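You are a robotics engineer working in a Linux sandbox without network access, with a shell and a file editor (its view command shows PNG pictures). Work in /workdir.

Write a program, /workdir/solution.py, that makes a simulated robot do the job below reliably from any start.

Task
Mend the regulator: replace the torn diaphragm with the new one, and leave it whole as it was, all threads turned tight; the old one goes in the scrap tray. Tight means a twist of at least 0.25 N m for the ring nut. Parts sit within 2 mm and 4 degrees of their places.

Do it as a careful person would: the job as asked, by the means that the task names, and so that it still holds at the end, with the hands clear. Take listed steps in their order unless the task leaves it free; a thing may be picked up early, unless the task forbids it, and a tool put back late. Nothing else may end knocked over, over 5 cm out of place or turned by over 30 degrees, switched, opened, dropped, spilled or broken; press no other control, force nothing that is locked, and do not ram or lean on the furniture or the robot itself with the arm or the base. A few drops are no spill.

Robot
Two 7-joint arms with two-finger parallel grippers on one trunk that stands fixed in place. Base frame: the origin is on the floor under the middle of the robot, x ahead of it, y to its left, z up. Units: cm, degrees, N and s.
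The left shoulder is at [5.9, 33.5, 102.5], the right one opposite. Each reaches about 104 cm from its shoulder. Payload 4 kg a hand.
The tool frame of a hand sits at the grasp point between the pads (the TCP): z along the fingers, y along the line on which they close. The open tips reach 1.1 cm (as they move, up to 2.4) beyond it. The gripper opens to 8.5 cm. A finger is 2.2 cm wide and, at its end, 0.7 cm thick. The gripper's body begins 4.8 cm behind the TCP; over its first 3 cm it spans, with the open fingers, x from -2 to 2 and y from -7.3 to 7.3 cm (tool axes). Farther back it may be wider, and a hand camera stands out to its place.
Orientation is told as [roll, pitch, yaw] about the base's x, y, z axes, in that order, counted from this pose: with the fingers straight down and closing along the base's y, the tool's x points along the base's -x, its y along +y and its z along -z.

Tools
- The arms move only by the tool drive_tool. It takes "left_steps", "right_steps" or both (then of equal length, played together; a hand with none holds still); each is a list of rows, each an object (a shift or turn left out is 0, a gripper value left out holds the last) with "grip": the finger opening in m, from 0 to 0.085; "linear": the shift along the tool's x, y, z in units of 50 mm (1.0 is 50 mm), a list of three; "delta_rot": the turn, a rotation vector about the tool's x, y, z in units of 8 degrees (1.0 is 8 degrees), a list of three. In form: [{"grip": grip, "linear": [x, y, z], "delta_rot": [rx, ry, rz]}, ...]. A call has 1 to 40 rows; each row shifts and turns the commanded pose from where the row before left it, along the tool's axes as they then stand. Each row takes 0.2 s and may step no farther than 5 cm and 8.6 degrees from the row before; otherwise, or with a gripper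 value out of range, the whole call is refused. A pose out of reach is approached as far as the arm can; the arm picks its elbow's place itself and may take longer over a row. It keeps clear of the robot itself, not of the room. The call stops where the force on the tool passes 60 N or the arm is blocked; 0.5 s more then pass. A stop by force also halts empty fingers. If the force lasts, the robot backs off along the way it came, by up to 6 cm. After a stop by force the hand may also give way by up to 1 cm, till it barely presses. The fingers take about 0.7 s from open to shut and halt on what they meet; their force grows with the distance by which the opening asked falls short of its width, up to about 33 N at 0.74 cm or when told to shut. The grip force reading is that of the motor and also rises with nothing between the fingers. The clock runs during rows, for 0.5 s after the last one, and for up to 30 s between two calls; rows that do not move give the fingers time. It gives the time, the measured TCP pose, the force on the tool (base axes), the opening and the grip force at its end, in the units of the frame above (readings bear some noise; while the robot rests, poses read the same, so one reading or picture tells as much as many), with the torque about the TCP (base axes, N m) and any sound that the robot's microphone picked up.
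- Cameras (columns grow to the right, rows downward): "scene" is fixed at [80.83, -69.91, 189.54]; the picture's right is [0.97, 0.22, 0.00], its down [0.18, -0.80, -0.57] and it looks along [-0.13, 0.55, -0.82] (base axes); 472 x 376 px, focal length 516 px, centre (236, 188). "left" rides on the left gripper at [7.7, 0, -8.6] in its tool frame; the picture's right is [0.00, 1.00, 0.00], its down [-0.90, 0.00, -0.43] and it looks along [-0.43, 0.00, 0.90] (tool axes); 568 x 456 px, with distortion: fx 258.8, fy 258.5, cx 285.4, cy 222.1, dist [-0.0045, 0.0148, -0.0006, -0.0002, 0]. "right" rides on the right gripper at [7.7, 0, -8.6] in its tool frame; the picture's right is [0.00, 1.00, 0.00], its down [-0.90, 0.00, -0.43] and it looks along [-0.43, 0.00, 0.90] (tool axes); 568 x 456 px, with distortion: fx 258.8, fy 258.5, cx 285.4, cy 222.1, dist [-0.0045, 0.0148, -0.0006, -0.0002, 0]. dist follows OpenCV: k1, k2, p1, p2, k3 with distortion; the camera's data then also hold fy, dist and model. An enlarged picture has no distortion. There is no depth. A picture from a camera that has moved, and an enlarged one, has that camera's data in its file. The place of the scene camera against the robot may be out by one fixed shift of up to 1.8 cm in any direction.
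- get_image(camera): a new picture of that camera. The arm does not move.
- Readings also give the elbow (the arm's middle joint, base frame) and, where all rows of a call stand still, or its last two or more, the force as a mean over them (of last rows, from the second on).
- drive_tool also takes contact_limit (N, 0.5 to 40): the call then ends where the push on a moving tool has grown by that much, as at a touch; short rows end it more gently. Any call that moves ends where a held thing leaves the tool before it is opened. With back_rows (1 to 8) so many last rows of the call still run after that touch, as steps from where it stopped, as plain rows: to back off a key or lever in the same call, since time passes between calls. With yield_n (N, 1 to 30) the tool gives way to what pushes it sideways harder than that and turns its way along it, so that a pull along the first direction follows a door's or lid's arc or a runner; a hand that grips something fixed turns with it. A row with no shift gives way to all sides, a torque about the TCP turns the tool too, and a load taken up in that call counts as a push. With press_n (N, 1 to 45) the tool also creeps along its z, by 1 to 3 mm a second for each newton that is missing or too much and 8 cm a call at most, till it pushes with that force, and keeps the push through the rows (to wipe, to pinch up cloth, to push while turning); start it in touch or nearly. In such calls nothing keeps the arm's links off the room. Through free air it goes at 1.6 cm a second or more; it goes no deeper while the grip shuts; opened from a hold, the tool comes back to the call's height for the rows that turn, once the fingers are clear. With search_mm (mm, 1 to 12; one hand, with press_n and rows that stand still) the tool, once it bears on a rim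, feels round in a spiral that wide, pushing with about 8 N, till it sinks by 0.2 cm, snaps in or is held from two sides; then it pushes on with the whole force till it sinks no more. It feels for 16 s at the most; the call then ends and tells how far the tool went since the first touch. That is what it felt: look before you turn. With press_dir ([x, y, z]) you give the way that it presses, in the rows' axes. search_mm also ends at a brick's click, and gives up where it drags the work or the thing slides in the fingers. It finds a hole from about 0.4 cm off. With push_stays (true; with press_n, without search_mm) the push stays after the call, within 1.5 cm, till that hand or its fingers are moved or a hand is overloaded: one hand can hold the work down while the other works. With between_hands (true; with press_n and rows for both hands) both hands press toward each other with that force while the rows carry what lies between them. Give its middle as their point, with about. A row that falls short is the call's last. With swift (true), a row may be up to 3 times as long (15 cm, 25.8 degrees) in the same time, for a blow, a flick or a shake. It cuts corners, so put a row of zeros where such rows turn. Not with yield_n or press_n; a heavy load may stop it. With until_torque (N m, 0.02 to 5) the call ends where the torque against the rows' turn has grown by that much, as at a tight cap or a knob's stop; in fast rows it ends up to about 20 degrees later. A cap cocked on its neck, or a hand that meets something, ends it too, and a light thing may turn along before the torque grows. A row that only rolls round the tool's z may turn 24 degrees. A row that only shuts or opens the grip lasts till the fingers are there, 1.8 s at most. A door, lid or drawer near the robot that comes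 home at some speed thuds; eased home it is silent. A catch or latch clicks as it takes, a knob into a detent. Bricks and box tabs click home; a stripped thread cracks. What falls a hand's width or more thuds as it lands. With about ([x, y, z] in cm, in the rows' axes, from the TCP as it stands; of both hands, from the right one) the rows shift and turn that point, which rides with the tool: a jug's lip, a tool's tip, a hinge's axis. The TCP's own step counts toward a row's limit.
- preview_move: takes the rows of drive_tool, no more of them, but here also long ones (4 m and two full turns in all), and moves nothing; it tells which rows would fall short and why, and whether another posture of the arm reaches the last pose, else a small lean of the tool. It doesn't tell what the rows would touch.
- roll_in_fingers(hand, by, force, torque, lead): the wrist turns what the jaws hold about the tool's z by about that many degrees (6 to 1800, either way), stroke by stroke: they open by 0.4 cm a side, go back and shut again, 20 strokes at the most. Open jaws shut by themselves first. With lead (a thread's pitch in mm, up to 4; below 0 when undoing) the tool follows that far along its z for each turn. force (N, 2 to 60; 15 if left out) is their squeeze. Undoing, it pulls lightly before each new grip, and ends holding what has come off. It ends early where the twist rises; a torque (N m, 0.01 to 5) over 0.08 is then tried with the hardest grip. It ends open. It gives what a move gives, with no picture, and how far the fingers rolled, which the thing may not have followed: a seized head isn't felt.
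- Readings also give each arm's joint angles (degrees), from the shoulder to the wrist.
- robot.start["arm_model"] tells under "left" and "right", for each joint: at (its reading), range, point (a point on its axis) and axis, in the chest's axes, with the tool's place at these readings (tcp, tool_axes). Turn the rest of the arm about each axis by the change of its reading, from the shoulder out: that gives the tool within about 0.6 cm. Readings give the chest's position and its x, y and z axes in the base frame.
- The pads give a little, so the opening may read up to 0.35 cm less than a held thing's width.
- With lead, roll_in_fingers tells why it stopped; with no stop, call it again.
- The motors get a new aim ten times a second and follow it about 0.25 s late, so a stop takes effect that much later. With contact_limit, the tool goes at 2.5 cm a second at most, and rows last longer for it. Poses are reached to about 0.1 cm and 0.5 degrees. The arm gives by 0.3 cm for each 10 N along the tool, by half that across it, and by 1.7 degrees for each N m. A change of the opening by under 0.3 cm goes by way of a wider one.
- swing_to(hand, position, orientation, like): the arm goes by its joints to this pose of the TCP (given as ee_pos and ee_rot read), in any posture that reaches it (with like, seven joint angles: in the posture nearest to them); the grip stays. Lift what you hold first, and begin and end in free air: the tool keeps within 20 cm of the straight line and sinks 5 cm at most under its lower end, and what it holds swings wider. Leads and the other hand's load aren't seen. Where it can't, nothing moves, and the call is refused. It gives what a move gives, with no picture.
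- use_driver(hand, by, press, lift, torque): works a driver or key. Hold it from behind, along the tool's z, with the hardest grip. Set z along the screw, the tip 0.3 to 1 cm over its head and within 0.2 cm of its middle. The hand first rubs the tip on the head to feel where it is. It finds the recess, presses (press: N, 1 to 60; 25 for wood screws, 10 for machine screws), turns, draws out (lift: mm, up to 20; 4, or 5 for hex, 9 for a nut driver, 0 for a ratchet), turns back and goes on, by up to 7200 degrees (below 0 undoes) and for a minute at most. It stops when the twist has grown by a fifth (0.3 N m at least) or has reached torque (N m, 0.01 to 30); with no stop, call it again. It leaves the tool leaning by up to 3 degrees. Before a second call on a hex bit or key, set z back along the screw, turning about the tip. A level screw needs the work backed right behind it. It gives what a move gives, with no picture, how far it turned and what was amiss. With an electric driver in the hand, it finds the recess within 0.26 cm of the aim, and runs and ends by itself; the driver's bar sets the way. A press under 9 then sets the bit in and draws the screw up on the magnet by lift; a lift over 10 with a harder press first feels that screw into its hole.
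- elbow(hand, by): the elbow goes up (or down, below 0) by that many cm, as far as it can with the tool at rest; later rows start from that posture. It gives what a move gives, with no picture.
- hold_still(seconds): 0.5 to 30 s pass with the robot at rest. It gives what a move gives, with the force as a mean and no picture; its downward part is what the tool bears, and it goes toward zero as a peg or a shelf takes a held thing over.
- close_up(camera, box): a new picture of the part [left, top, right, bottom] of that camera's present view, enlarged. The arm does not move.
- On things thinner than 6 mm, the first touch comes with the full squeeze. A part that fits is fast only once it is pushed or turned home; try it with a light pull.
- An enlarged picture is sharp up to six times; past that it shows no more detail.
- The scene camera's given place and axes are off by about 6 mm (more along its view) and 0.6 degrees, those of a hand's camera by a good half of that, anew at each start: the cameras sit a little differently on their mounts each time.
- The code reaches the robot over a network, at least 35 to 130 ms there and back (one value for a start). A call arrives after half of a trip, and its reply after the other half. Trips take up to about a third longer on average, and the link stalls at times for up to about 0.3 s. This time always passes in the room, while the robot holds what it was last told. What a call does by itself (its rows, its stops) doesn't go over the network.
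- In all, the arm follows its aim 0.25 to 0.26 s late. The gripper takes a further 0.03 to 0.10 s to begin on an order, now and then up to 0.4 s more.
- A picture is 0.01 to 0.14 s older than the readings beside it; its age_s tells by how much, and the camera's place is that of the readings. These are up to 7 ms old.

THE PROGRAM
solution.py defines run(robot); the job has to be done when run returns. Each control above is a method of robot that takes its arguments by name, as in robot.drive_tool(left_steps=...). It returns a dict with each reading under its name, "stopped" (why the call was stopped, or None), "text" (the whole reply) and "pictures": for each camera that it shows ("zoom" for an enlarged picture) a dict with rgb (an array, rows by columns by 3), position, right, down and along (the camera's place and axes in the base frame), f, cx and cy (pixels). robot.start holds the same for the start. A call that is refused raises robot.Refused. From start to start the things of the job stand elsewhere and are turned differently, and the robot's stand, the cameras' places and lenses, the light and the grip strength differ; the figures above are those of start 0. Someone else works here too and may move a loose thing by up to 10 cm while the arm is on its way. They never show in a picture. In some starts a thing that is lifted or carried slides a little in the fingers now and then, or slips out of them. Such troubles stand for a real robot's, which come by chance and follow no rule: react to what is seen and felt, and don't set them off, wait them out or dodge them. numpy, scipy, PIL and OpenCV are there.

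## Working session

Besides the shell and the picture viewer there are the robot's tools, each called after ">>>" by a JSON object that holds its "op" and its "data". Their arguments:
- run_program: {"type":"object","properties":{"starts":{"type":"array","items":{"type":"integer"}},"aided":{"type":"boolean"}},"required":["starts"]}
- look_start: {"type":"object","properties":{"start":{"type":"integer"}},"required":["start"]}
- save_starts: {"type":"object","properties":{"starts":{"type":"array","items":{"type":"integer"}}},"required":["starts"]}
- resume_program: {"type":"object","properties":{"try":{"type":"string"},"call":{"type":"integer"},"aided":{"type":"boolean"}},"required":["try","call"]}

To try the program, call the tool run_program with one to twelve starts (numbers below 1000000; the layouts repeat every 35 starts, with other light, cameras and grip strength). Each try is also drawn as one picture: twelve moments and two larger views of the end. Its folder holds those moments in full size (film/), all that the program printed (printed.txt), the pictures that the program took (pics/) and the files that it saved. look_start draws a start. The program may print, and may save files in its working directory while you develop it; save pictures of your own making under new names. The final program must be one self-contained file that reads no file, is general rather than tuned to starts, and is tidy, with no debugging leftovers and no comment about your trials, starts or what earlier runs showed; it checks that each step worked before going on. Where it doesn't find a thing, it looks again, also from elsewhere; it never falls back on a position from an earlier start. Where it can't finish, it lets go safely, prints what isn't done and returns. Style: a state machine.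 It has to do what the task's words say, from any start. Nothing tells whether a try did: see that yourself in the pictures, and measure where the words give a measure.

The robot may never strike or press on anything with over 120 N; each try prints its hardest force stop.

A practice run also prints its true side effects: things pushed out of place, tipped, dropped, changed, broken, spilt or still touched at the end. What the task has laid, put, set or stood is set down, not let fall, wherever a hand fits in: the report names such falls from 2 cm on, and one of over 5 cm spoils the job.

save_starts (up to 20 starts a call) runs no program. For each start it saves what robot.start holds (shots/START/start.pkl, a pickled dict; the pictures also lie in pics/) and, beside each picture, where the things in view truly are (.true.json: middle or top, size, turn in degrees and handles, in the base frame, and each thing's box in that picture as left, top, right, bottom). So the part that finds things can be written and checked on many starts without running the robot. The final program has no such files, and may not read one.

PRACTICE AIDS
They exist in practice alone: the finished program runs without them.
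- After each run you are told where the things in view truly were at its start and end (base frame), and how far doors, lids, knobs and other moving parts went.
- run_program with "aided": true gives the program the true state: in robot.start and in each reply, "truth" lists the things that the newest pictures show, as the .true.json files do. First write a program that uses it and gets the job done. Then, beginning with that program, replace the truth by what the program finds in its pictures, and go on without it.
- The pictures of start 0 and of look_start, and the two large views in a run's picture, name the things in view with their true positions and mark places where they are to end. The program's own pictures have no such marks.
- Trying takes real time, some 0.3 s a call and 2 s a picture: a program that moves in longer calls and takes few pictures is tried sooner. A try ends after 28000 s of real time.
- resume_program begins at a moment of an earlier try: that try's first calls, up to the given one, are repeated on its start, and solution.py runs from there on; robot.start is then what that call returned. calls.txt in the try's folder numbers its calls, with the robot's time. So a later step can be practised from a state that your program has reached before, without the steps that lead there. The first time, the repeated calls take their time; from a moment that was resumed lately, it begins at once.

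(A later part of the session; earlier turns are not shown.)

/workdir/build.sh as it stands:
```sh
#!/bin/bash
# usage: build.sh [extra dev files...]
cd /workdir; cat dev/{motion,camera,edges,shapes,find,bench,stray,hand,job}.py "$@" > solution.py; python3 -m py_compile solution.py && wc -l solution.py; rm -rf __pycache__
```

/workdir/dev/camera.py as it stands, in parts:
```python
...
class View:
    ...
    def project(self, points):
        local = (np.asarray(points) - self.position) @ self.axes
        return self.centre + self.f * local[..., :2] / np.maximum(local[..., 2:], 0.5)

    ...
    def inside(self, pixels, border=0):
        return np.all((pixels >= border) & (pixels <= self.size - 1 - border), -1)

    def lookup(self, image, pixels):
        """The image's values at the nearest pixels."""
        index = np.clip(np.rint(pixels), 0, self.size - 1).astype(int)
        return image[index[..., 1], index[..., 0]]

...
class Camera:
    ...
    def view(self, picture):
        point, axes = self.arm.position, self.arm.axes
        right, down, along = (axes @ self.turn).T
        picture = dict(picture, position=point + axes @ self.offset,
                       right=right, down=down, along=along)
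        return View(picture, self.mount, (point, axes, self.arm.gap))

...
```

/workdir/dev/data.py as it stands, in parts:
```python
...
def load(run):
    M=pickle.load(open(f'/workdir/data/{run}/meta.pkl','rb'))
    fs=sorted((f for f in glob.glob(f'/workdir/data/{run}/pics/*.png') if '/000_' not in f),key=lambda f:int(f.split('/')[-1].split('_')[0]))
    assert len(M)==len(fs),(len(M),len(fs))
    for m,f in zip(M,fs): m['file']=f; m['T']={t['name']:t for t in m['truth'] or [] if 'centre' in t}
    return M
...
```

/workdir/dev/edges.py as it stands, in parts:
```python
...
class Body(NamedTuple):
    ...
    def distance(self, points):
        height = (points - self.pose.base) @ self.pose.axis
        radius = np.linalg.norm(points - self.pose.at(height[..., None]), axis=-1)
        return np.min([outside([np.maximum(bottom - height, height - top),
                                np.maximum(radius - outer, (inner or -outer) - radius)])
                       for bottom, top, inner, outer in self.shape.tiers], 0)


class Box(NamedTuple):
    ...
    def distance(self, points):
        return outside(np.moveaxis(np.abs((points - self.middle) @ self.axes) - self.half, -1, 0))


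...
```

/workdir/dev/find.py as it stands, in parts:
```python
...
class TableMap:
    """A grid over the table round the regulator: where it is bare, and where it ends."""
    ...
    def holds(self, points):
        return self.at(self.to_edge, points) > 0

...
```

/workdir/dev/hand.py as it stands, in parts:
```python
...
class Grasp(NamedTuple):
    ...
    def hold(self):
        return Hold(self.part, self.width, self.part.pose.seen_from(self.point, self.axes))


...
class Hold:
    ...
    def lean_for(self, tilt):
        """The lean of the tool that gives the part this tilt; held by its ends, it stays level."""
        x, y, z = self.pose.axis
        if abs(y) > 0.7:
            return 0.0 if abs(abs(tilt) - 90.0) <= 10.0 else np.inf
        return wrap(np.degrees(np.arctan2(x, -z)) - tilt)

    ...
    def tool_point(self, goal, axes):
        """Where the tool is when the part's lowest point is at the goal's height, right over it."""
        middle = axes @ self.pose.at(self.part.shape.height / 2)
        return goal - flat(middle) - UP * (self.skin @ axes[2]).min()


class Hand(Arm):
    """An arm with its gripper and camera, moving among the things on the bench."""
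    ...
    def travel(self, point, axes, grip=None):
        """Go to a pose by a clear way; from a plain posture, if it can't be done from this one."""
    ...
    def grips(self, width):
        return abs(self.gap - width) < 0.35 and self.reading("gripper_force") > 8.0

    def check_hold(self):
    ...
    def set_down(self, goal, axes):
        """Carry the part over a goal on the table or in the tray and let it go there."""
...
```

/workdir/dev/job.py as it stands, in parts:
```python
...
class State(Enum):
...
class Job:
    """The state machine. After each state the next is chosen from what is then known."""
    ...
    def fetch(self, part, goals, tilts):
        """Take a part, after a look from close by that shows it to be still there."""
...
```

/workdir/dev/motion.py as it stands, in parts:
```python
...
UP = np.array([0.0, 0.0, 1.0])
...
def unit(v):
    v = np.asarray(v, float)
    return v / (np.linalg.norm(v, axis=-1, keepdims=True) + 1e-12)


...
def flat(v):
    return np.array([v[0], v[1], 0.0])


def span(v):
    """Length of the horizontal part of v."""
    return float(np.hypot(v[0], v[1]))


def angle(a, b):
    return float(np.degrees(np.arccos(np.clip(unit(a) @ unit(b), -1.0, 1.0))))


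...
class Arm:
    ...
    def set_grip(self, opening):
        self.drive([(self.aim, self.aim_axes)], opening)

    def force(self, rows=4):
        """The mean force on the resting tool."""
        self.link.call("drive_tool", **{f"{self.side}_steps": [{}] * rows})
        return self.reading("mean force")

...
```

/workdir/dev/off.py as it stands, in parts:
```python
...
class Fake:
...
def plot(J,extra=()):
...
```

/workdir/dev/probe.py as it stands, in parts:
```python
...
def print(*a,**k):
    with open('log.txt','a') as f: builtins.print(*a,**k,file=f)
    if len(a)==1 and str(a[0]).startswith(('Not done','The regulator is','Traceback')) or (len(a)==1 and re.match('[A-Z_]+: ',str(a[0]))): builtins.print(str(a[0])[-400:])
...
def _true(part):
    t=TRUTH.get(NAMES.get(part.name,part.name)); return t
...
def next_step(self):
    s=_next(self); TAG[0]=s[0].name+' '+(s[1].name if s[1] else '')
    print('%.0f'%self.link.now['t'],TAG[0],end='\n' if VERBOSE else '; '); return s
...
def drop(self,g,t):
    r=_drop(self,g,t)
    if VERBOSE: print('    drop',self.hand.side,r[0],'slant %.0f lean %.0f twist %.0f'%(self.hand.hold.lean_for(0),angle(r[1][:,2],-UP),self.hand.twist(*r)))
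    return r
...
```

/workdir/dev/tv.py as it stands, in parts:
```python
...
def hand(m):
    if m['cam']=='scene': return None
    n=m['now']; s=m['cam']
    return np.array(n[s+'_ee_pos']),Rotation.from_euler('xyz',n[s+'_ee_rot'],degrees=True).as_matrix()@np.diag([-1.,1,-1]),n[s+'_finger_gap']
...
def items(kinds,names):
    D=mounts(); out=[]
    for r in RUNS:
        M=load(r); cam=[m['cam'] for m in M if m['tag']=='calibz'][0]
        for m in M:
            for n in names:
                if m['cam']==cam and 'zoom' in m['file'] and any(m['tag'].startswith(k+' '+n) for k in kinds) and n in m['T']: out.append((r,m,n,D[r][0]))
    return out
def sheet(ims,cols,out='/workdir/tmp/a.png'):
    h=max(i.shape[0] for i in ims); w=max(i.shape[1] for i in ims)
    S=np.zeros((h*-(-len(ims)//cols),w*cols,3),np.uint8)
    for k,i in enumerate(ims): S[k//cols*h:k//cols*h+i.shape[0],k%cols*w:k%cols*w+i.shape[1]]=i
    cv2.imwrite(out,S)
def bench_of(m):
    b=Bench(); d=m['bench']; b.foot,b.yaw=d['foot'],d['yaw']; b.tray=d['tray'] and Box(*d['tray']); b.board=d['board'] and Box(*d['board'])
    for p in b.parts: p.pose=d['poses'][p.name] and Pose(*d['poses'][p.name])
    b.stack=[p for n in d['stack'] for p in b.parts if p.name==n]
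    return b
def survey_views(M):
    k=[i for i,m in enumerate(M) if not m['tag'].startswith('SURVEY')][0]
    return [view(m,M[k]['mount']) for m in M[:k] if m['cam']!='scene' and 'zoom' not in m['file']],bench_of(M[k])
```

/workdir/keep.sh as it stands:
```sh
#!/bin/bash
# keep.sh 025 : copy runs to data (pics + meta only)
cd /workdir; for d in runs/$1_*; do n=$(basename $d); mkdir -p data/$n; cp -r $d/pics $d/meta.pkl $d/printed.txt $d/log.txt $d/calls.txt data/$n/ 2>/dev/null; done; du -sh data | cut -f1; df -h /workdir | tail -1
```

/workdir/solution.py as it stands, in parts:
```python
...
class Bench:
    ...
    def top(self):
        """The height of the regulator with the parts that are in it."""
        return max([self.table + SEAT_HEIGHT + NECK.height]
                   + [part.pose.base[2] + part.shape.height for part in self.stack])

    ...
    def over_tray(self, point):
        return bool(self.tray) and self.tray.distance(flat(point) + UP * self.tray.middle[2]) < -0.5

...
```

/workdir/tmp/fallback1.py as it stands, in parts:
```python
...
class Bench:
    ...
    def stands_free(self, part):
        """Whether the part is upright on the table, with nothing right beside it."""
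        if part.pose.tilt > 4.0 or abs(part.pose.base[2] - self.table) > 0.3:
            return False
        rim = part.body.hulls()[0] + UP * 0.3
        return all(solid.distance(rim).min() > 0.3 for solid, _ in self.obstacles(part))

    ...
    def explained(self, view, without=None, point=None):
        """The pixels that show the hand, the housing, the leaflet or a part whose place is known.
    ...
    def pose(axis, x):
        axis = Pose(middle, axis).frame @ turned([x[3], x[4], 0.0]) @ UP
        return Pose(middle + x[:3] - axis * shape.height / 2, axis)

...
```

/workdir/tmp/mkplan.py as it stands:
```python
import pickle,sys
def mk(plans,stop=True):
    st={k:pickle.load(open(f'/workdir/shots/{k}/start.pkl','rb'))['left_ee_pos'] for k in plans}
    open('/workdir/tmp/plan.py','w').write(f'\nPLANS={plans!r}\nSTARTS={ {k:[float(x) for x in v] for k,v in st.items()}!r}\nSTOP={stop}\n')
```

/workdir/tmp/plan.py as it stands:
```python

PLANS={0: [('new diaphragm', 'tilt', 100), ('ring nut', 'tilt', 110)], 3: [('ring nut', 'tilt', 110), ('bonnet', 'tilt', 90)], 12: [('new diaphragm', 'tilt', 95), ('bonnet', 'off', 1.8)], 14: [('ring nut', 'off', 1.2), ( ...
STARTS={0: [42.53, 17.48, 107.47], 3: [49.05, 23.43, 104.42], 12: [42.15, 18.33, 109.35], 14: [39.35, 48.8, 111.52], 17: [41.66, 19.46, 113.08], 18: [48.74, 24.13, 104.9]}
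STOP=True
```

```bash
cd /workdir && cat > dev/tumble.py <<'E'


# ---- development only: tumbles parts on purpose, to practise the recovery
_next3=Job.next_step
TODO=[]; KEEP={}
def sabotage(self,part,kind,x):
    b=self.bench; spots=self.spots(part); print('  SABOTAGE',part.name,kind,x)
    tilts=[x,-x] if kind in('tilt','over') else [0]
    keep=part.topples,part.grips; part.topples=180
    if kind=='wall':
        pts=b.map.points.reshape(-1,3); d=(b.board if x[0]=='board' else b.tray).distance(pts+UP*1.5)
        spots=sorted(pts[(abs(d-x[1])<.1)&b.map.holds(pts)&(np.linalg.norm(pts-b.foot,axis=1)>9)],key=lambda p:span(p-b.foot))[:30]
        part.grips=tuple(part.grips[i] for i in x[2]); tilts=[part.lying_tilts[0],-part.lying_tilts[0]]
    try:
        if not self.hand.hold: self.fetch(part,spots,tilts)
        goal,axes=self.drop(spots,tilts+([np.sign(x)*60] if kind=='tilt' else []))
    finally: part.topples,part.grips=keep
    h=self.hand
    if kind in('wall','over'):
        h.set_down(goal,axes); part.pose=None; return
    if kind=='tilt': goal=goal+UP*(1.0 if part is not b.nut else 0.3)
    if kind=='fall': goal=goal+UP*x
    if kind=='off': goal=flat(b.foot)+UP*(b.top()+.8)+x*unit(flat(goal-b.foot)); axes=h.aim_axes
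    h.travel(h.hold.tool_point(goal,axes),axes); h.set_grip(h.hold.width+1.5); h.force(8); h.check_hold()
def next_step3(self):
    s=_next3(self); b=self.bench
    if b.map is None:
        TODO[:]=PLANS[min(PLANS,key=lambda k:np.linalg.norm(np.subtract(STARTS[k],self.link.now['left_ee_pos'])))]
        return s
    part=s[1] or (b.old if s[0] is State.SCRAP else None)
    if s[0] is State.SEARCH:
        for p in list(KEEP):
            if KEEP[p][1]: p.grips=KEEP.pop(p)[0]
        t=_true(part)
        if t and t['centre'][2]<60: return State.DONE,None
    if s[0] in(State.LAY_ASIDE,State.SCRAP) and not self.hand.hold and part in KEEP: KEEP[part][1]=True
    if TODO and TODO[0][1] in('wall','over','grips') and s[0] is State.LAY_ASIDE and not self.hand.hold and part.name==TODO[0][0] and part.pose.tilt>45:
        name,kind,x=TODO.pop(0)
        if kind=='grips':
            KEEP[part]=[part.grips,True]; part.grips=tuple(part.grips[i] for i in x); print('  SABOTAGE grips',x); return s
        try: sabotage(self,part,kind,x)
        except Trouble as e: print('  (sabotage) '+str(e))
        return self.next_step()
    calm=all(p.pose and (p in b.stack or b.stands_free(p) or p is b.old and b.over_tray(p.middle)) or (self.hand.hold and self.hand.hold.part is p and abs(self.hand.hold.lean_for(0))<30) for p in b.parts) and not b.in_doubt*len(b.stack)
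    if s[0] in(State.UNSCREW,State.LAY_ASIDE,State.SCRAP,State.FIT) and calm:
        for p in list(KEEP): p.grips=KEEP.pop(p)[0]
        while TODO and TODO[0][1] in('wall','over','grips'): print('  (skipped)',TODO.pop(0))
        if not TODO and STOP: return State.DONE,None
        if TODO:
            name,kind,x=TODO[0]; p=[q for q in b.parts if q.name==name][0]
            if kind=='off': ok=p is part
            else: ok=not self.hand.hold and (p not in b.stack or p is part)
            if ok:
                TODO.pop(0)
                try: sabotage(self,p,kind,x)
                except Trouble as e: print('  (sabotage) '+str(e))
                return self.next_step()
    return s
Job.next_step=next_step3
MOST_VISITS=20
_take=Hand.take
def take(self,g):
    print('    take',self.side,g.part.name,'w %.1f lean0 %.0f tool lean %.0f'%(g.width,g.hold.lean_for(0),angle(g.axes[:,2],-UP))); _take(self,g); print('    gap %.2f'%self.gap)
Hand.take=take
E
cd tmp && python3 -c "
from mkplan import mk
mk({16:[('bonnet','tilt',60),('bonnet','wall',('board',2.3,(3,)))],
    1:[('bonnet','tilt',60),('bonnet','grips',(2,))],
    12:[('bonnet','tilt',60),('bonnet','wall',('board',2.6,(2,)))],
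    14:[('ring nut','off',1.2),('bonnet','tilt',60),('bonnet','wall',('tray',2.5,(3,)))],
    0:[('ring nut','tilt',85),('ring nut','over',170)],
    15:[('ring nut','tilt',85),('ring nut','grips',(1,))],
    3:[('spring','tilt',60),('spring','wall',('board',1.6,(3,)))],
    17:[('bonnet','off',1.0),('spring','off',1.2)],
})" && cd .. && ./build.sh tmp/plan.py dev/probe.py dev/tumble.py
```

```text
2281 solution.py
```

>>> {"op": "run_program", "data": {"starts": [16,1,12,14,0,15,3,17], "aided": true}}

```text
start 16: the program ran to its end; ended at 412 s after 217 calls; force stops 0; side effects: none; picture: runs/037_start16/film.png
truly, at the start (base frame, cm): diaphragm middle [62.6, -14.0, 75.1], turned -176.0 degrees; bonnet middle [60.8, 1.4, 82.3], turned -45.0 degrees; ring nut middle [60.8, 1.4, 80.2], turned -45.0 degrees; scrap tray top [73.9, -20.9, 74.4], turned 172.0 degrees; scrap tray middle [73.9, -20.9, 75.2], turned 172.0 degrees
truly, at the end (base frame, cm): diaphragm middle [62.6, -14.0, 75.1], turned -176.0 degrees; spring middle [60.8, 1.4, 81.8], turned -45.0 degrees; bonnet middle [64.8, 14.4, 76.4], turned -25.0 degrees; ring nut middle [68.9, 7.5, 74.8], turned -21.0 degrees; torn diaphragm middle [60.8, 1.4, 80.7], turned -45.0 degrees; scrap tray top [73.9, -20.9, 74.4], turned 172.0 degrees
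Not done: the new diaphragm is not in its place; the bonnet is not in its place; the ring nut is not in its place; the torn diaphragm is not in the scrap tray; the ring nut is not tightened

start 1: the program ran to its end; ended at 315 s after 165 calls; force stops 0; side effects: none; picture: runs/037_start1/film.png
truly, at the start (base frame, cm): diaphragm middle [61.1, 32.2, 75.1], turned -88.0 degrees; bonnet middle [47.0, 44.0, 82.3], turned 0.0 degrees; ring nut middle [47.0, 44.0, 80.2], turned 0.0 degrees; scrap tray top [70.6, 49.5, 74.4], turned 21.0 degrees; regulator leaflet middle [62.0, 72.3, 87.3], turned 14.0 degrees; scrap tray middle [70.6, 49.5, 75.2], turned 21.0 degrees
truly, at the end (base frame, cm): diaphragm middle [61.1, 32.2, 75.1], turned -88.0 degrees; spring middle [47.0, 44.0, 81.8], turned 0.0 degrees; bonnet middle [59.1, 44.0, 76.4], turned 38.0 degrees; ring nut middle [50.1, 53.0, 74.8], turned -173.0 degrees; torn diaphragm middle [47.0, 44.0, 80.7], turned 0.0 degrees; scrap tray top [70.6, 49.5, 74.4], turned 21.0 degrees
Not done: the new diaphragm is not in its place; the bonnet is not in its place; the ring nut is not in its place; the torn diaphragm is not in the scrap tray; the ring nut is not tightened

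start 12: the program ran to its end; ended at 618 s after 330 calls; force stops 0; side effects: none; picture: runs/037_start12/film.png
truly, at the start (base frame, cm): diaphragm middle [84.3, -7.6, 75.1], turned 163.0 degrees; bonnet middle [64.3, 5.0, 82.3], turned -45.0 degrees; ring nut middle [64.3, 5.0, 80.2], turned -45.0 degrees; scrap tray top [61.2, -6.6, 74.4], turned 152.0 degrees; scrap tray middle [61.2, -6.6, 75.2], turned 152.0 degrees
truly, at the end (base frame, cm): diaphragm middle [84.3, -7.6, 75.1], turned 163.0 degrees; spring middle [64.3, 5.0, 81.8], turned -45.0 degrees; bonnet middle [61.1, 27.2, 75.8], turned 73.0 degrees; ring nut middle [58.3, 16.0, 74.8], turned 129.0 degrees; torn diaphragm middle [64.3, 5.0, 80.7], turned -45.0 degrees; scrap tray top [61.2, -6.6, 74.4], turned 152.0 degrees
truly, parts that move: brown kit box inner wall turns from 90 (shut) to 0 (open) degrees: 0 at the start, 0 to 0 on the way, 0 at the end; brown kit box wall top turns from 90 (shut) to 0 (open) degrees: -0 at the start, -0 to -0 on the way, -0 at the end; brown kit box front wall turns from 90 (shut) to 0 (open) degrees: -0 at the start, -0 to -0 on the way, -0 at the end; brown kit box left front ear turns from 90 (shut) to 0 (open) degrees: -0 at the start, -0 to -0 on the way, -0 at the end; brown kit box right front ear turns from 90 (shut) to 0 (open) degrees: -0 at the start, -0 to -0 on the way, -0 at the end; brown kit box right side turns from 90 (shut) to 0 (open) degrees: 0 at the start, 0 to 0 on the way, 0 at the end
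LAY_ASIDE: the bonnet is not in the fingers
SEARCH: the bonnet is nowhere to be seen
SEARCH: the bonnet is nowhere to be seen
SEARCH: the bonnet is nowhere to be seen
Not done: the new diaphragm is not in its place; the bonnet is not in its place; the ring nut is not in its place; the torn diaphragm is not in the scrap tray; the ring nut is not tightened

start 14: the program ran to its end; ended at 508 s after 251 calls; force stops 0; side effects: none; picture: runs/037_start14/film.png
truly, at the start (base frame, cm): diaphragm middle [65.5, 31.2, 75.1], turned -144.0 degrees; bonnet middle [47.0, 44.0, 82.3], turned 0.0 degrees; ring nut middle [47.0, 44.0, 80.2], turned 0.0 degrees; scrap tray top [61.9, 48.2, 74.4], turned 143.0 degrees; regulator leaflet middle [51.2, 71.2, 87.3], turned -1.0 degrees; scrap tray middle [61.9, 48.2, 75.2], turned 143.0 degrees
truly, at the end (base frame, cm): diaphragm middle [65.5, 31.2, 75.1], turned -144.0 degrees; spring middle [47.0, 44.0, 81.8], turned 0.0 degrees; bonnet middle [44.1, 55.9, 76.4], turned 146.0 degrees; ring nut middle [50.0, 53.0, 74.8], turned 37.0 degrees; torn diaphragm middle [47.0, 44.0, 80.7], turned 0.0 degrees; scrap tray top [61.9, 48.2, 74.4], turned 143.0 degrees
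Not done: the new diaphragm is not in its place; the bonnet is not in its place; the ring nut is not in its place; the torn diaphragm is not in the scrap tray; the ring nut is not tightened

start 0: the program ran to its end; ended at 435 s after 242 calls; force stops 0; side effects: none; picture: runs/037_start0/film.png
truly, at the start (base frame, cm): diaphragm middle [64.0, 6.0, 75.1], turned -63.0 degrees; bonnet middle [57.3, -2.1, 82.3], turned -45.0 degrees; ring nut middle [57.3, -2.1, 80.2], turned -45.0 degrees; scrap tray top [74.4, -18.2, 74.4], turned -59.0 degrees; scrap tray middle [74.4, -18.2, 75.2], turned -59.0 degrees
truly, at the end (base frame, cm): diaphragm middle [64.0, 6.0, 75.1], turned -63.0 degrees; bonnet middle [57.3, -2.1, 82.3], turned -45.0 degrees; ring nut middle [55.3, 10.9, 74.8], turned -30.0 degrees; scrap tray top [74.4, -18.2, 74.4], turned -59.0 degrees
Not done: the new diaphragm is not in its place; the ring nut is not in its place; the torn diaphragm is not in the scrap tray; the ring nut is not tightened

start 15: the program ran to its end; ended at 204 s after 105 calls; force stops 0; side effects: none; picture: runs/037_start15/film.png
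truly, at the start (base frame, cm): diaphragm middle [67.1, 33.1, 75.1], turned 69.0 degrees; bonnet middle [52.0, 44.0, 82.3], turned 0.0 degrees; ring nut middle [52.0, 44.0, 80.2], turned 0.0 degrees; scrap tray top [66.5, 46.6, 74.4], turned 137.0 degrees
truly, at the end (base frame, cm): diaphragm middle [67.1, 33.1, 75.1], turned 69.0 degrees; bonnet middle [52.0, 43.9, 82.3], turned 1.0 degrees; ring nut middle [55.0, 53.0, 74.8], turned 39.0 degrees; scrap tray top [66.5, 46.6, 74.4], turned 137.0 degrees
Not done: the new diaphragm is not in its place; the ring nut is not in its place; the torn diaphragm is not in the scrap tray; the ring nut is not tightened

start 3: the program ran to its end; ended at 494 s after 270 calls; force stops 0; side effects: none; picture: runs/037_start3/film.png
truly, at the start (base frame, cm): diaphragm middle [59.1, 16.6, 75.1], turned -38.0 degrees; bonnet middle [64.3, 4.9, 82.3], turned -45.0 degrees; ring nut middle [64.3, 4.9, 80.2], turned -45.0 degrees; scrap tray top [75.5, -19.1, 74.4], turned 47.0 degrees
truly, at the end (base frame, cm): diaphragm middle [59.1, 16.6, 75.1], turned -38.0 degrees; spring middle [57.3, -1.0, 75.7], turned -123.0 degrees; bonnet middle [54.4, 10.9, 76.4], turned -44.0 degrees; ring nut middle [63.4, -7.1, 74.8], turned -22.0 degrees; torn diaphragm middle [64.3, 4.9, 80.7], turned -45.0 degrees; scrap tray top [75.5, -19.1, 74.4], turned 47.0 degrees
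LAY_ASIDE: the fingers met something on the way to the spring
Not done: the new diaphragm is not in its place; the spring is not in its place; the bonnet is not in its place; the ring nut is not in its place; the torn diaphragm is not in the scrap tray; the ring nut is not tightened

start 17: the program ran to its end; ended at 245 s after 137 calls; force stops 0; side effects: reg bonnet on the floor; picture: runs/037_start17/film.png
truly, at the start (base frame, cm): diaphragm middle [75.7, -22.9, 75.1], turned -90.0 degrees; bonnet middle [64.3, 5.0, 82.3], turned -45.0 degrees; ring nut middle [64.3, 5.0, 80.2], turned -45.0 degrees; scrap tray top [83.1, -13.8, 74.4], turned -69.0 degrees
truly, at the end (base frame, cm): diaphragm middle [75.7, -22.9, 75.1], turned -90.0 degrees; spring middle [64.4, 5.1, 81.8], turned -45.0 degrees; bonnet middle [53.1, -24.0, 1.8], turned 142.0 degrees; ring nut middle [57.3, 15.0, 74.8], turned 144.0 degrees; torn diaphragm middle [64.3, 5.0, 80.7], turned -45.0 degrees; scrap tray top [83.1, -13.8, 74.4], turned -69.0 degrees
truly, parts that move: brown kit box inner wall turns from 90 (shut) to 0 (open) degrees: 0 at the start, 0 to 0 on the way, 0 at the end; brown kit box right front ear turns from 90 (shut) to 0 (open) degrees: -0 at the start, -0 to -0 on the way, -0 at the end; brown kit box wall top turns from 90 (shut) to 0 (open) degrees: -0 at the start, -0 to -0 on the way, -0 at the end; brown kit box front wall turns from 90 (shut) to 0 (open) degrees: -0 at the start, -0 to -0 on the way, -0 at the end
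Not done: the new diaphragm is not in its place; the bonnet is not in its place; the ring nut is not in its place; the torn diaphragm is not in the scrap tray; the ring nut is not tightened
```

```bash
cd /workdir && ./keep.sh 037 >/dev/null; for s in 16 1 12 14; do echo "== $s"; grep -v "fit#" runs/037_start$s/log.txt | sed -n '/SABOT/,$p' | cut -c1-150; done
```

```text
== 16
  SABOTAGE bonnet tilt 60
    take left bonnet w 3.0 lean0 35 tool lean 35
    gap 2.96
    drop left [64.82 14.43 74.03] slant 35 lean 25 twist -133
  (sabotage) the bonnet is not in the fingers
236 SEARCH bonnet
  LOCATE#34 bonnet at [63.15 13.26 74.53] -> (array([62.88, 12.88, 75.73]), 'tilt 100') true ([62.9, 12.9, 75.8], 100) 6.3s
258 LAY_ASIDE bonnet
  SABOTAGE bonnet wall ('board', 2.3, (3,))
    take left bonnet w 4.7 lean0 inf tool lean 14
    gap 4.68
    drop left [72.32 10.93 74.03] slant inf lean 0 twist -127
    lower 0.04
291 SEARCH bonnet
  LOCATE#39 bonnet at [72.55 10.5  74.53] -> (array([72.9 , 11.4 , 75.61]), 'tilt 99') true ([72.9, 11.4, 75.8], 100) 6.7s
310 LAY_ASIDE bonnet
    take left bonnet w 4.7 lean0 inf tool lean 26
    gap 4.62
    drop left [58.82 14.43 74.03] slant inf lean 0 twist -104
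    lower -0.20
347 SEARCH bonnet
  LOCATE#44 bonnet at [58.59 14.6  74.53] -> (array([58.59, 14.44, 75.73]), 'tilt 100') true ([58.6, 14.4, 75.8], 100) 4.8s
369 LAY_ASIDE bonnet
    take right bonnet w 3.0 lean0 70 tool lean 35
    gap 2.96
    drop right [64.82 14.43 74.03] slant 70 lean 70 twist -56
    lower 0.08
405 LAY_ASIDE spring
Not done: the new diaphragm is not in its place; the bonnet is not in its place; the ring nut is not in its place; the torn diaphragm is not in the sc
cpu 53
== 1
  SABOTAGE bonnet tilt 60
    take left bonnet w 3.0 lean0 35 tool lean 35
    gap 2.96
    drop left [57.02 51.01 74.03] slant 35 lean 25 twist 26
  (sabotage) the bonnet is not in the fingers
211 SEARCH bonnet
  LOCATE#24 bonnet at [59.7  52.74 74.53] -> (array([59.1 , 53.11, 75.75]), 'tilt 100') true ([59.1, 53.2, 75.8], 100) 6.3s
232 LAY_ASIDE bonnet
  SABOTAGE grips (2,)
    take left bonnet w 4.2 lean0 80 tool lean 21
    gap 4.13
    drop left [57.02 51.01 74.03] slant 80 lean 20 twist -27
    lower -0.01
258 SEARCH bonnet
  LOCATE#29 bonnet at [57.21 50.78 74.53] -> (array([57.15, 50.51, 75.76]), 'tilt 100') true ([57.2, 50.5, 75.8], 100) 4.1s
280 LAY_ASIDE bonnet
    take left bonnet w 3.0 lean0 70 tool lean 30
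    gap 2.96
    drop left [59.02 44.01 74.03] slant 70 lean 70 twist 75
    lower 0.01
309 LAY_ASIDE spring
Not done: the new diaphragm is not in its place; the bonnet is not in its place; the ring nut is not in its place; the torn diaphragm is not in the sc
cpu 26
== 12
  SABOTAGE bonnet tilt 60
    take left bonnet w 3.0 lean0 35 tool lean 35
    gap 2.96
    drop left [53.36  2.96 73.98] slant 35 lean 25 twist -13
  (sabotage) the bonnet is not in the fingers
230 SEARCH bonnet
  LOCATE#34 bonnet at [55.35  1.24 74.48] -> (array([55.78,  1.62, 75.73]), 'tilt 98') true ([55.8, 1.6, 75.7], 100) 5.8s
251 LAY_ASIDE bonnet
  SABOTAGE bonnet wall ('board', 2.6, (2,))
    take left bonnet w 4.2 lean0 110 tool lean 14
    gap 4.15
    drop left [69.86 12.96 73.98] slant 110 lean 10 twist 65
    lower 0.05
289 SEARCH bonnet
  LOCATE#39 bonnet at [69.69 12.   74.48] -> (array([70.25, 12.9 , 75.69]), 'tilt 100') true ([70.2, 12.8, 75.8], 100) 7.7s
310 LAY_ASIDE bonnet
    take left bonnet w 4.2 lean0 110 tool lean 13
    gap 4.20
    drop left [53.36  2.96 73.98] slant 110 lean 10 twist -9
   ! 332.5 ['stopped in row 7 (left hand): the held thing left the tool; the commanded pose is now the measured one']
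LAY_ASIDE: the bonnet is not in the fingers
337 SEARCH bonnet
  LOCATE#42 bonnet at [64.36  4.96 83.48] -> None true ([61.1, 27.2, 75.8], 100) 12.2s
SEARCH: the bonnet is nowhere to be seen
425 SEARCH bonnet
  LOCATE#57 bonnet at [64.36  4.96 83.48] -> None true ([61.1, 27.2, 75.8], 100) 10.8s
SEARCH: the bonnet is nowhere to be seen
521 SEARCH bonnet
  LOCATE#72 bonnet at [64.36  4.96 83.48] -> None true ([61.1, 27.2, 75.8], 100) 12.3s
SEARCH: the bonnet is nowhere to be seen
612 SEARCH bonnet
Not done: the new diaphragm is not in its place; the bonnet is not in its place; the ring nut is not in its place; the torn diaphragm is not in the sc
cpu 83
== 14
  SABOTAGE ring nut off 1.2
    drop left [48.02 53.99 74.04] slant -0 lean 0 twist 128
  (sabotage) the ring nut is not in the fingers
166 SEARCH ring nut
  LOCATE#21 ring nut at [47.02 43.99 84.54] -> (array([47.15, 44.62, 83.17]), 'tilt 48') true ([47.1, 44.7, 83.2], 47) 3.4s
184 LAY_ASIDE ring nut
    take left ring nut w 5.7 lean0 -0 tool lean 48
    gap 5.64
    drop left [48.02 53.99 74.04] slant -0 lean 0 twist 3
    lower -0.13
207 SEARCH ring nut
  LOCATE#26 ring nut at [47.99 53.95 74.54] -> (array([48.  , 53.85, 74.82]), 'tilt 1') true ([48.0, 53.9, 74.8], 0) 7.3s
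254 RECHECK bonnet
  LOCATE#29 bonnet at [47.02 43.99 83.54] -> (array([47.01, 43.96, 82.26]), 'tilt 0') true ([47.0, 43.9, 82.3], 0) 4.1s
280 LAY_ASIDE bonnet
  SABOTAGE bonnet tilt 60
    take left bonnet w 3.0 lean0 35 tool lean 35
    gap 2.96
    drop left [40.02 53.99 74.04] slant 35 lean 25 twist -17
  (sabotage) the bonnet is not in the fingers
307 SEARCH bonnet
  LOCATE#34 bonnet at [42.62 54.3  74.54] -> (array([42.75, 54.17, 75.7 ]), 'tilt 99') true ([42.8, 54.2, 75.7], 100) 5.3s
331 LAY_ASIDE ring nut
    take left ring nut w 5.7 lean0 -0 tool lean 0
    gap 5.63
    drop left [50.02 52.99 74.04] slant 0 lean 0 twist 6
    lower 0.02
357 LAY_ASIDE bonnet
  SABOTAGE bonnet wall ('tray', 2.5, (3,))
    take left bonnet w 4.7 lean0 inf tool lean 26
    gap 4.69
    drop left [59.02 40.99 74.04] slant inf lean 0 twist -132
    lower -0.02
378 SEARCH bonnet
  LOCATE#41 bonnet at [58.96 41.08 74.54] -> (array([58.99, 41.01, 75.71]), 'tilt 100') true ([59.0, 41.0, 75.7], 100) 7.1s
401 LAY_ASIDE bonnet
    take left bonnet w 4.7 lean0 inf tool lean 11
    gap 4.66
    drop left [57.02 37.99 74.04] slant inf lean 0 twist -130
    lower 0.02
432 SEARCH bonnet
  LOCATE#46 bonnet at [57.18 38.31 74.54] -> (array([56.99, 38.01, 75.73]), 'tilt 99') true ([57.0, 38.0, 75.7], 100) 7.6s
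457 LAY_ASIDE bonnet
    take left bonnet w 3.0 lean0 60 tool lean 40
    gap 2.96
    drop left [44.02 55.99 74.04] slant 60 lean 60 twist 130
    lower -0.04
   ! 492.1 ['left hand out of reach, approached as far as the arm can: row 1 (row 1: joint 6 at its end (1 is at the should']
   ! 504.2 ['left hand out of reach, approached as far as the arm can: row 6 (row 6: joint 6 at its end (1 is at the should']
504 LAY_ASIDE spring
Not done: the new diaphragm is not in its place; the bonnet is not in its place; the ring nut is not in its place; the torn diaphragm is not in the sc
cpu 58
```

```bash
cd /workdir && for s in 0 15 3 17; do echo "== $s"; grep -v "fit#" runs/037_start$s/log.txt | sed -n '/SABOT/,$p' | cut -c1-150; done
```

```text
== 0
  SABOTAGE ring nut tilt 85
    take right ring nut w 5.7 lean0 60 tool lean 60
    gap 5.68
    drop right [70.28 -5.12 74.04] slant 60 lean 25 twist 97
  (sabotage) the ring nut is not in the fingers
232 SEARCH ring nut
  LOCATE#35 ring nut at [68.47 -1.61 74.54] -> (array([68.32, -1.67, 74.98]), 'tilt 179') true ([68.3, -1.7, 74.8], 180) 6.8s
250 LAY_ASIDE ring nut
  SABOTAGE ring nut over 170
    take right ring nut w 5.7 lean0 150 tool lean 30
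    gap 5.66
    drop right [70.28 -5.12 74.04] slant 150 lean 20 twist -115
    lower -0.47
276 SEARCH ring nut
  LOCATE#40 ring nut at [70.3  -4.94 74.54] -> (array([70.25, -5.2 , 74.94]), 'tilt 179') true ([70.3, -5.2, 74.8], 180) 8.1s
295 LAY_ASIDE ring nut
    take right ring nut w 5.7 lean0 150 tool lean 30
    gap 5.68
    drop right [ 61.28 -14.12  74.04] slant 150 lean 65 twist 41
    lower 0.09
328 SEARCH ring nut
  LOCATE#45 ring nut at [ 63.2  -11.38  74.54] -> (array([ 63.06, -11.26,  74.92]), 'tilt 179') true ([63.1, -11.3, 74.8], 180) 3.8s
348 LAY_ASIDE ring nut
    take right ring nut w 5.7 lean0 150 tool lean 30
    gap 5.64
    drop right [ 61.28 -14.12  74.04] slant 150 lean 65 twist 42
    lower 0.03
376 SEARCH ring nut
  LOCATE#50 ring nut at [ 62.44 -14.19  74.54] -> (array([ 61.68, -13.7 ,  76.78]), 'tilt 90') true ([61.7, -13.6, 76.9], 90) 5.1s
397 LAY_ASIDE ring nut
    take right ring nut w 5.7 lean0 60 tool lean 25
    gap 5.69
    drop right [55.28 10.88 74.04] slant 60 lean 60 twist -26
    lower 0.03
427 LAY_ASIDE bonnet
Not done: the new diaphragm is not in its place; the ring nut is not in its place; the torn diaphragm is not in the scrap tray; the ring nut is not ti
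cpu 48
== 15
  SABOTAGE ring nut tilt 85
  (sabotage) there is no way to move the ring nut
166 SEARCH ring nut
  LOCATE#24 ring nut at [54.96 53.1  74.55] -> (array([54.97, 52.94, 74.75]), 'tilt 2') true ([55.0, 53.0, 74.8], 0) 4.2s
194 LAY_ASIDE bonnet
  (skipped) ('ring nut', 'grips', (1,))
Not done: the new diaphragm is not in its place; the ring nut is not in its place; the torn diaphragm is not in the scrap tray; the ring nut is not ti
cpu 18
== 3
  SABOTAGE spring tilt 60
    take left spring w 1.9 lean0 35 tool lean 35
    gap 1.95
    drop left [57.36 -1.05 74.  ] slant 35 lean 25 twist -56
   ! 198.5 ['stopped in row 12 (left hand): the held thing left the tool; the commanded pose is now the measured one']
  (sabotage) the spring is not in the fingers
202 SEARCH spring
  LOCATE#25 spring at [61.35 -0.17 74.5 ] -> (array([61.13, -0.11, 74.89]), 'tilt 90') true ([61.2, -0.2, 75.0], 90) 1.2s
223 LAY_ASIDE spring
  SABOTAGE spring wall ('board', 1.6, (3,))
    take left spring w 3.4 lean0 inf tool lean 19
    gap 3.40
    drop left [64.86 13.95 74.  ] slant inf lean 0 twist -76
    lower 0.04
246 SEARCH spring
  LOCATE#30 spring at [64.91 13.27 74.5 ] -> (array([64.69, 13.24, 74.9 ]), 'tilt 90') true ([64.8, 13.3, 75.0], 90) 1.6s
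272 LAY_ASIDE spring
    take left spring w 1.9 lean0 130 tool lean 40
LAY_ASIDE: the fingers met something on the way to the spring
300 SEARCH spring
  LOCATE#35 spring at [64.29 13.43 74.5 ] -> (array([64.71, 13.28, 74.9 ]), 'tilt 90') true ([64.8, 13.3, 75.0], 90) 1.2s
322 LAY_ASIDE spring
    take left spring w 1.9 lean0 130 tool lean 40
    gap 1.92
    drop left [54.36  1.95 74.  ] slant 130 lean 40 twist 98
    lower -0.12
360 SEARCH spring
  LOCATE#40 spring at [54.83  1.89 74.5 ] -> (array([54.71,  2.  , 74.9 ]), 'tilt 90') true ([54.8, 2.0, 75.0], 90) 1.7s
383 LAY_ASIDE spring
    take left spring w 1.9 lean0 60 tool lean 30
    gap 1.96
    drop left [57.36 -1.05 74.  ] slant 60 lean 60 twist 6
    lower 0.09
409 SEARCH spring
  LOCATE#55 spring at [58.1  -0.72 74.5 ] -> (array([57.29, -0.94, 75.7 ]), 'tilt 0') true ([57.3, -1.0, 75.7], 0) 2.1s
470 RECHECK torn diaphragm
  LOCATE#58 torn diaphragm at [64.36  4.95 80.38] -> (array([64.35,  4.91, 80.6 ]), 'tilt 2') true ([64.3, 4.9, 80.7], 0) 3.0s
484 SCRAP 
Not done: the new diaphragm is not in its place; the spring is not in its place; the bonnet is not in its place; the ring nut is not in its place; the
cpu 66
== 17
  SABOTAGE bonnet off 1.0
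    take left bonnet w 3.0 lean0 -0 tool lean 0
    gap 2.95
    drop left [61.35 -5.03 73.99] slant -0 lean 0 twist 4
   ! 235.1 ['heard: thud, thud']
  (sabotage) the bonnet is not in the fingers
239 SEARCH bonnet
Not done: the new diaphragm is not in its place; the bonnet is not in its place; the ring nut is not in its place; the torn diaphragm is not in the sc
cpu 13
```

```bash
cd /workdir && export OMP_NUM_THREADS=1 && cat > tmp/t29.py <<'E'
exec(open('/workdir/dev/off.py').read())
run='037_start12'; M=load(run); V,b0=survey_views(M); m=M[43]; b=bench_of(m); b.map=TableMap(V,b.foot)
J=Job(Fake(12)); J.bench=b
P=np.array([61.1,27.2,75.8]); print(b.board, b.board.distance(P), b.map.holds(P))
ims=[]
for k in M[42:54]:
    v=view(k,k['mount'])
    if v.inside(v.project(P),10):
        u=b.explained(v,b.bonnet); im=v.rgb[:,:,::-1].copy(); cv2.drawContours(im,cv2.findContours(u.astype(np.uint8),cv2.RETR_LIST,cv2.CHAIN_APPROX_NONE)[0],-1,(255,0,0),1)
        cv2.circle(im,tuple(v.project(P).astype(int)),18,(0,0,255),1); ims.append(im)
sheet(ims[:3]+[plot(J)],2)
E
python3 tmp/t29.py
```

```text
Box(middle=array([85.01, 21.86, 83.88]), axes=array([[ 0.87,  0.25, -0.42],
       [-0.49,  0.45, -0.75],
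       [ 0.  ,  0.86,  0.52]]), half=array([30.24, 16.35,  6.  ])) -4.0824229100573755 True
```

View /workdir/tmp/a.png

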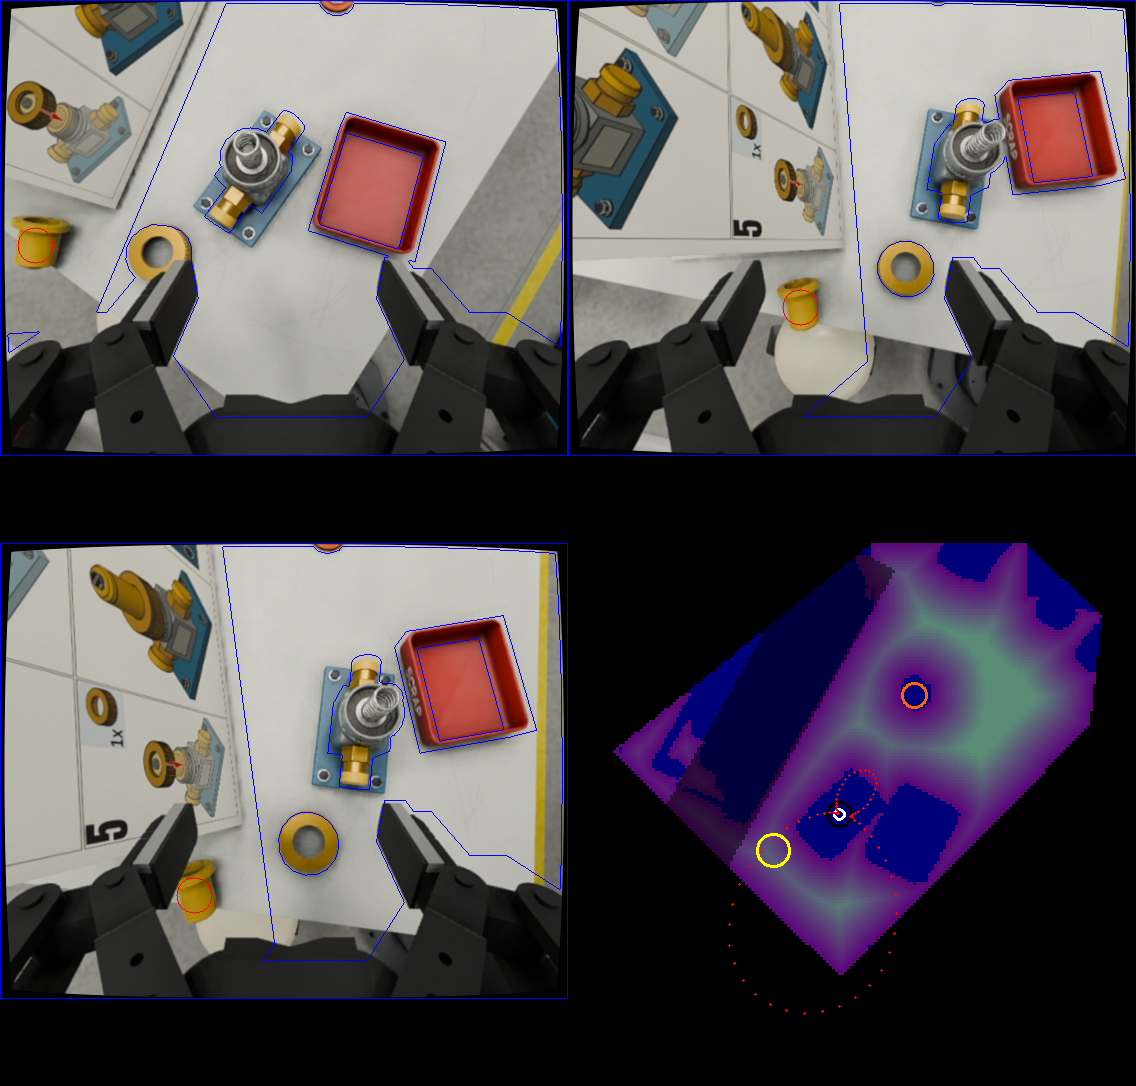

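```bash
cd /workdir && export OMP_NUM_THREADS=1 && python3 - <<'E'
import json,glob
for s in range(20):
    for f in sorted(glob.glob(f'shots/{s}/**/*.true.json',recursive=True)):
        d=json.load(open(f)); d=d if isinstance(d,list) else d.get('things',d)
        t=[x for x in d if 'leaflet' in x['name']]
        if t: print(s,{k:v for k,v in t[0].items() if k not in('box','name')}); break
E
cat > tmp/t30.py <<'E'
exec(open('/workdir/dev/off.py').read())
ims=[]
for run in sys.argv[1:]:
    M=load(run); V,b=survey_views(M); B=b.board
    mid=B.middle+6*B.axes[:,2]; u=np.arange(-35,35,.2); w=np.arange(17,-17,-.2)
    P=mid+u[None,:,None]*B.axes[:,0]+w[:,None,None]*B.axes[:,1]
    for v in V[:5]:
        px=v.project(P).astype(np.float32); im=cv2.remap(v.rgb[:,:,::-1],px,None,cv2.INTER_LINEAR); im[v.lookup(v.hidden,px)|~v.inside(px)|((P-v.position)@v.axes[:,2]<1)]=0
        for s in(-1,1): x=int((35+s*B.half[0])*5); im[:,min(x,349)]=(0,0,255)
        ims.append(cv2.resize(im,None,fx=.8,fy=.8,interpolation=cv2.INTER_AREA))
sheet(ims,5)
E
python3 tmp/t30.py 036_start4{5,6,7,8,9} 036_start5{0,1,2}
```

```text
1 {'centre': [62.0, 72.3, 87.3], 'size': [42.0, 19.3, 26.5], 'yaw': 14.0, 'tilt': 0, 'foot_top_z': [74.0, 100.5]}
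14 {'centre': [51.2, 71.2, 87.3], 'size': [42.0, 19.3, 26.5], 'yaw': -1.0, 'tilt': 0, 'foot_top_z': [74.0, 100.5]}
```

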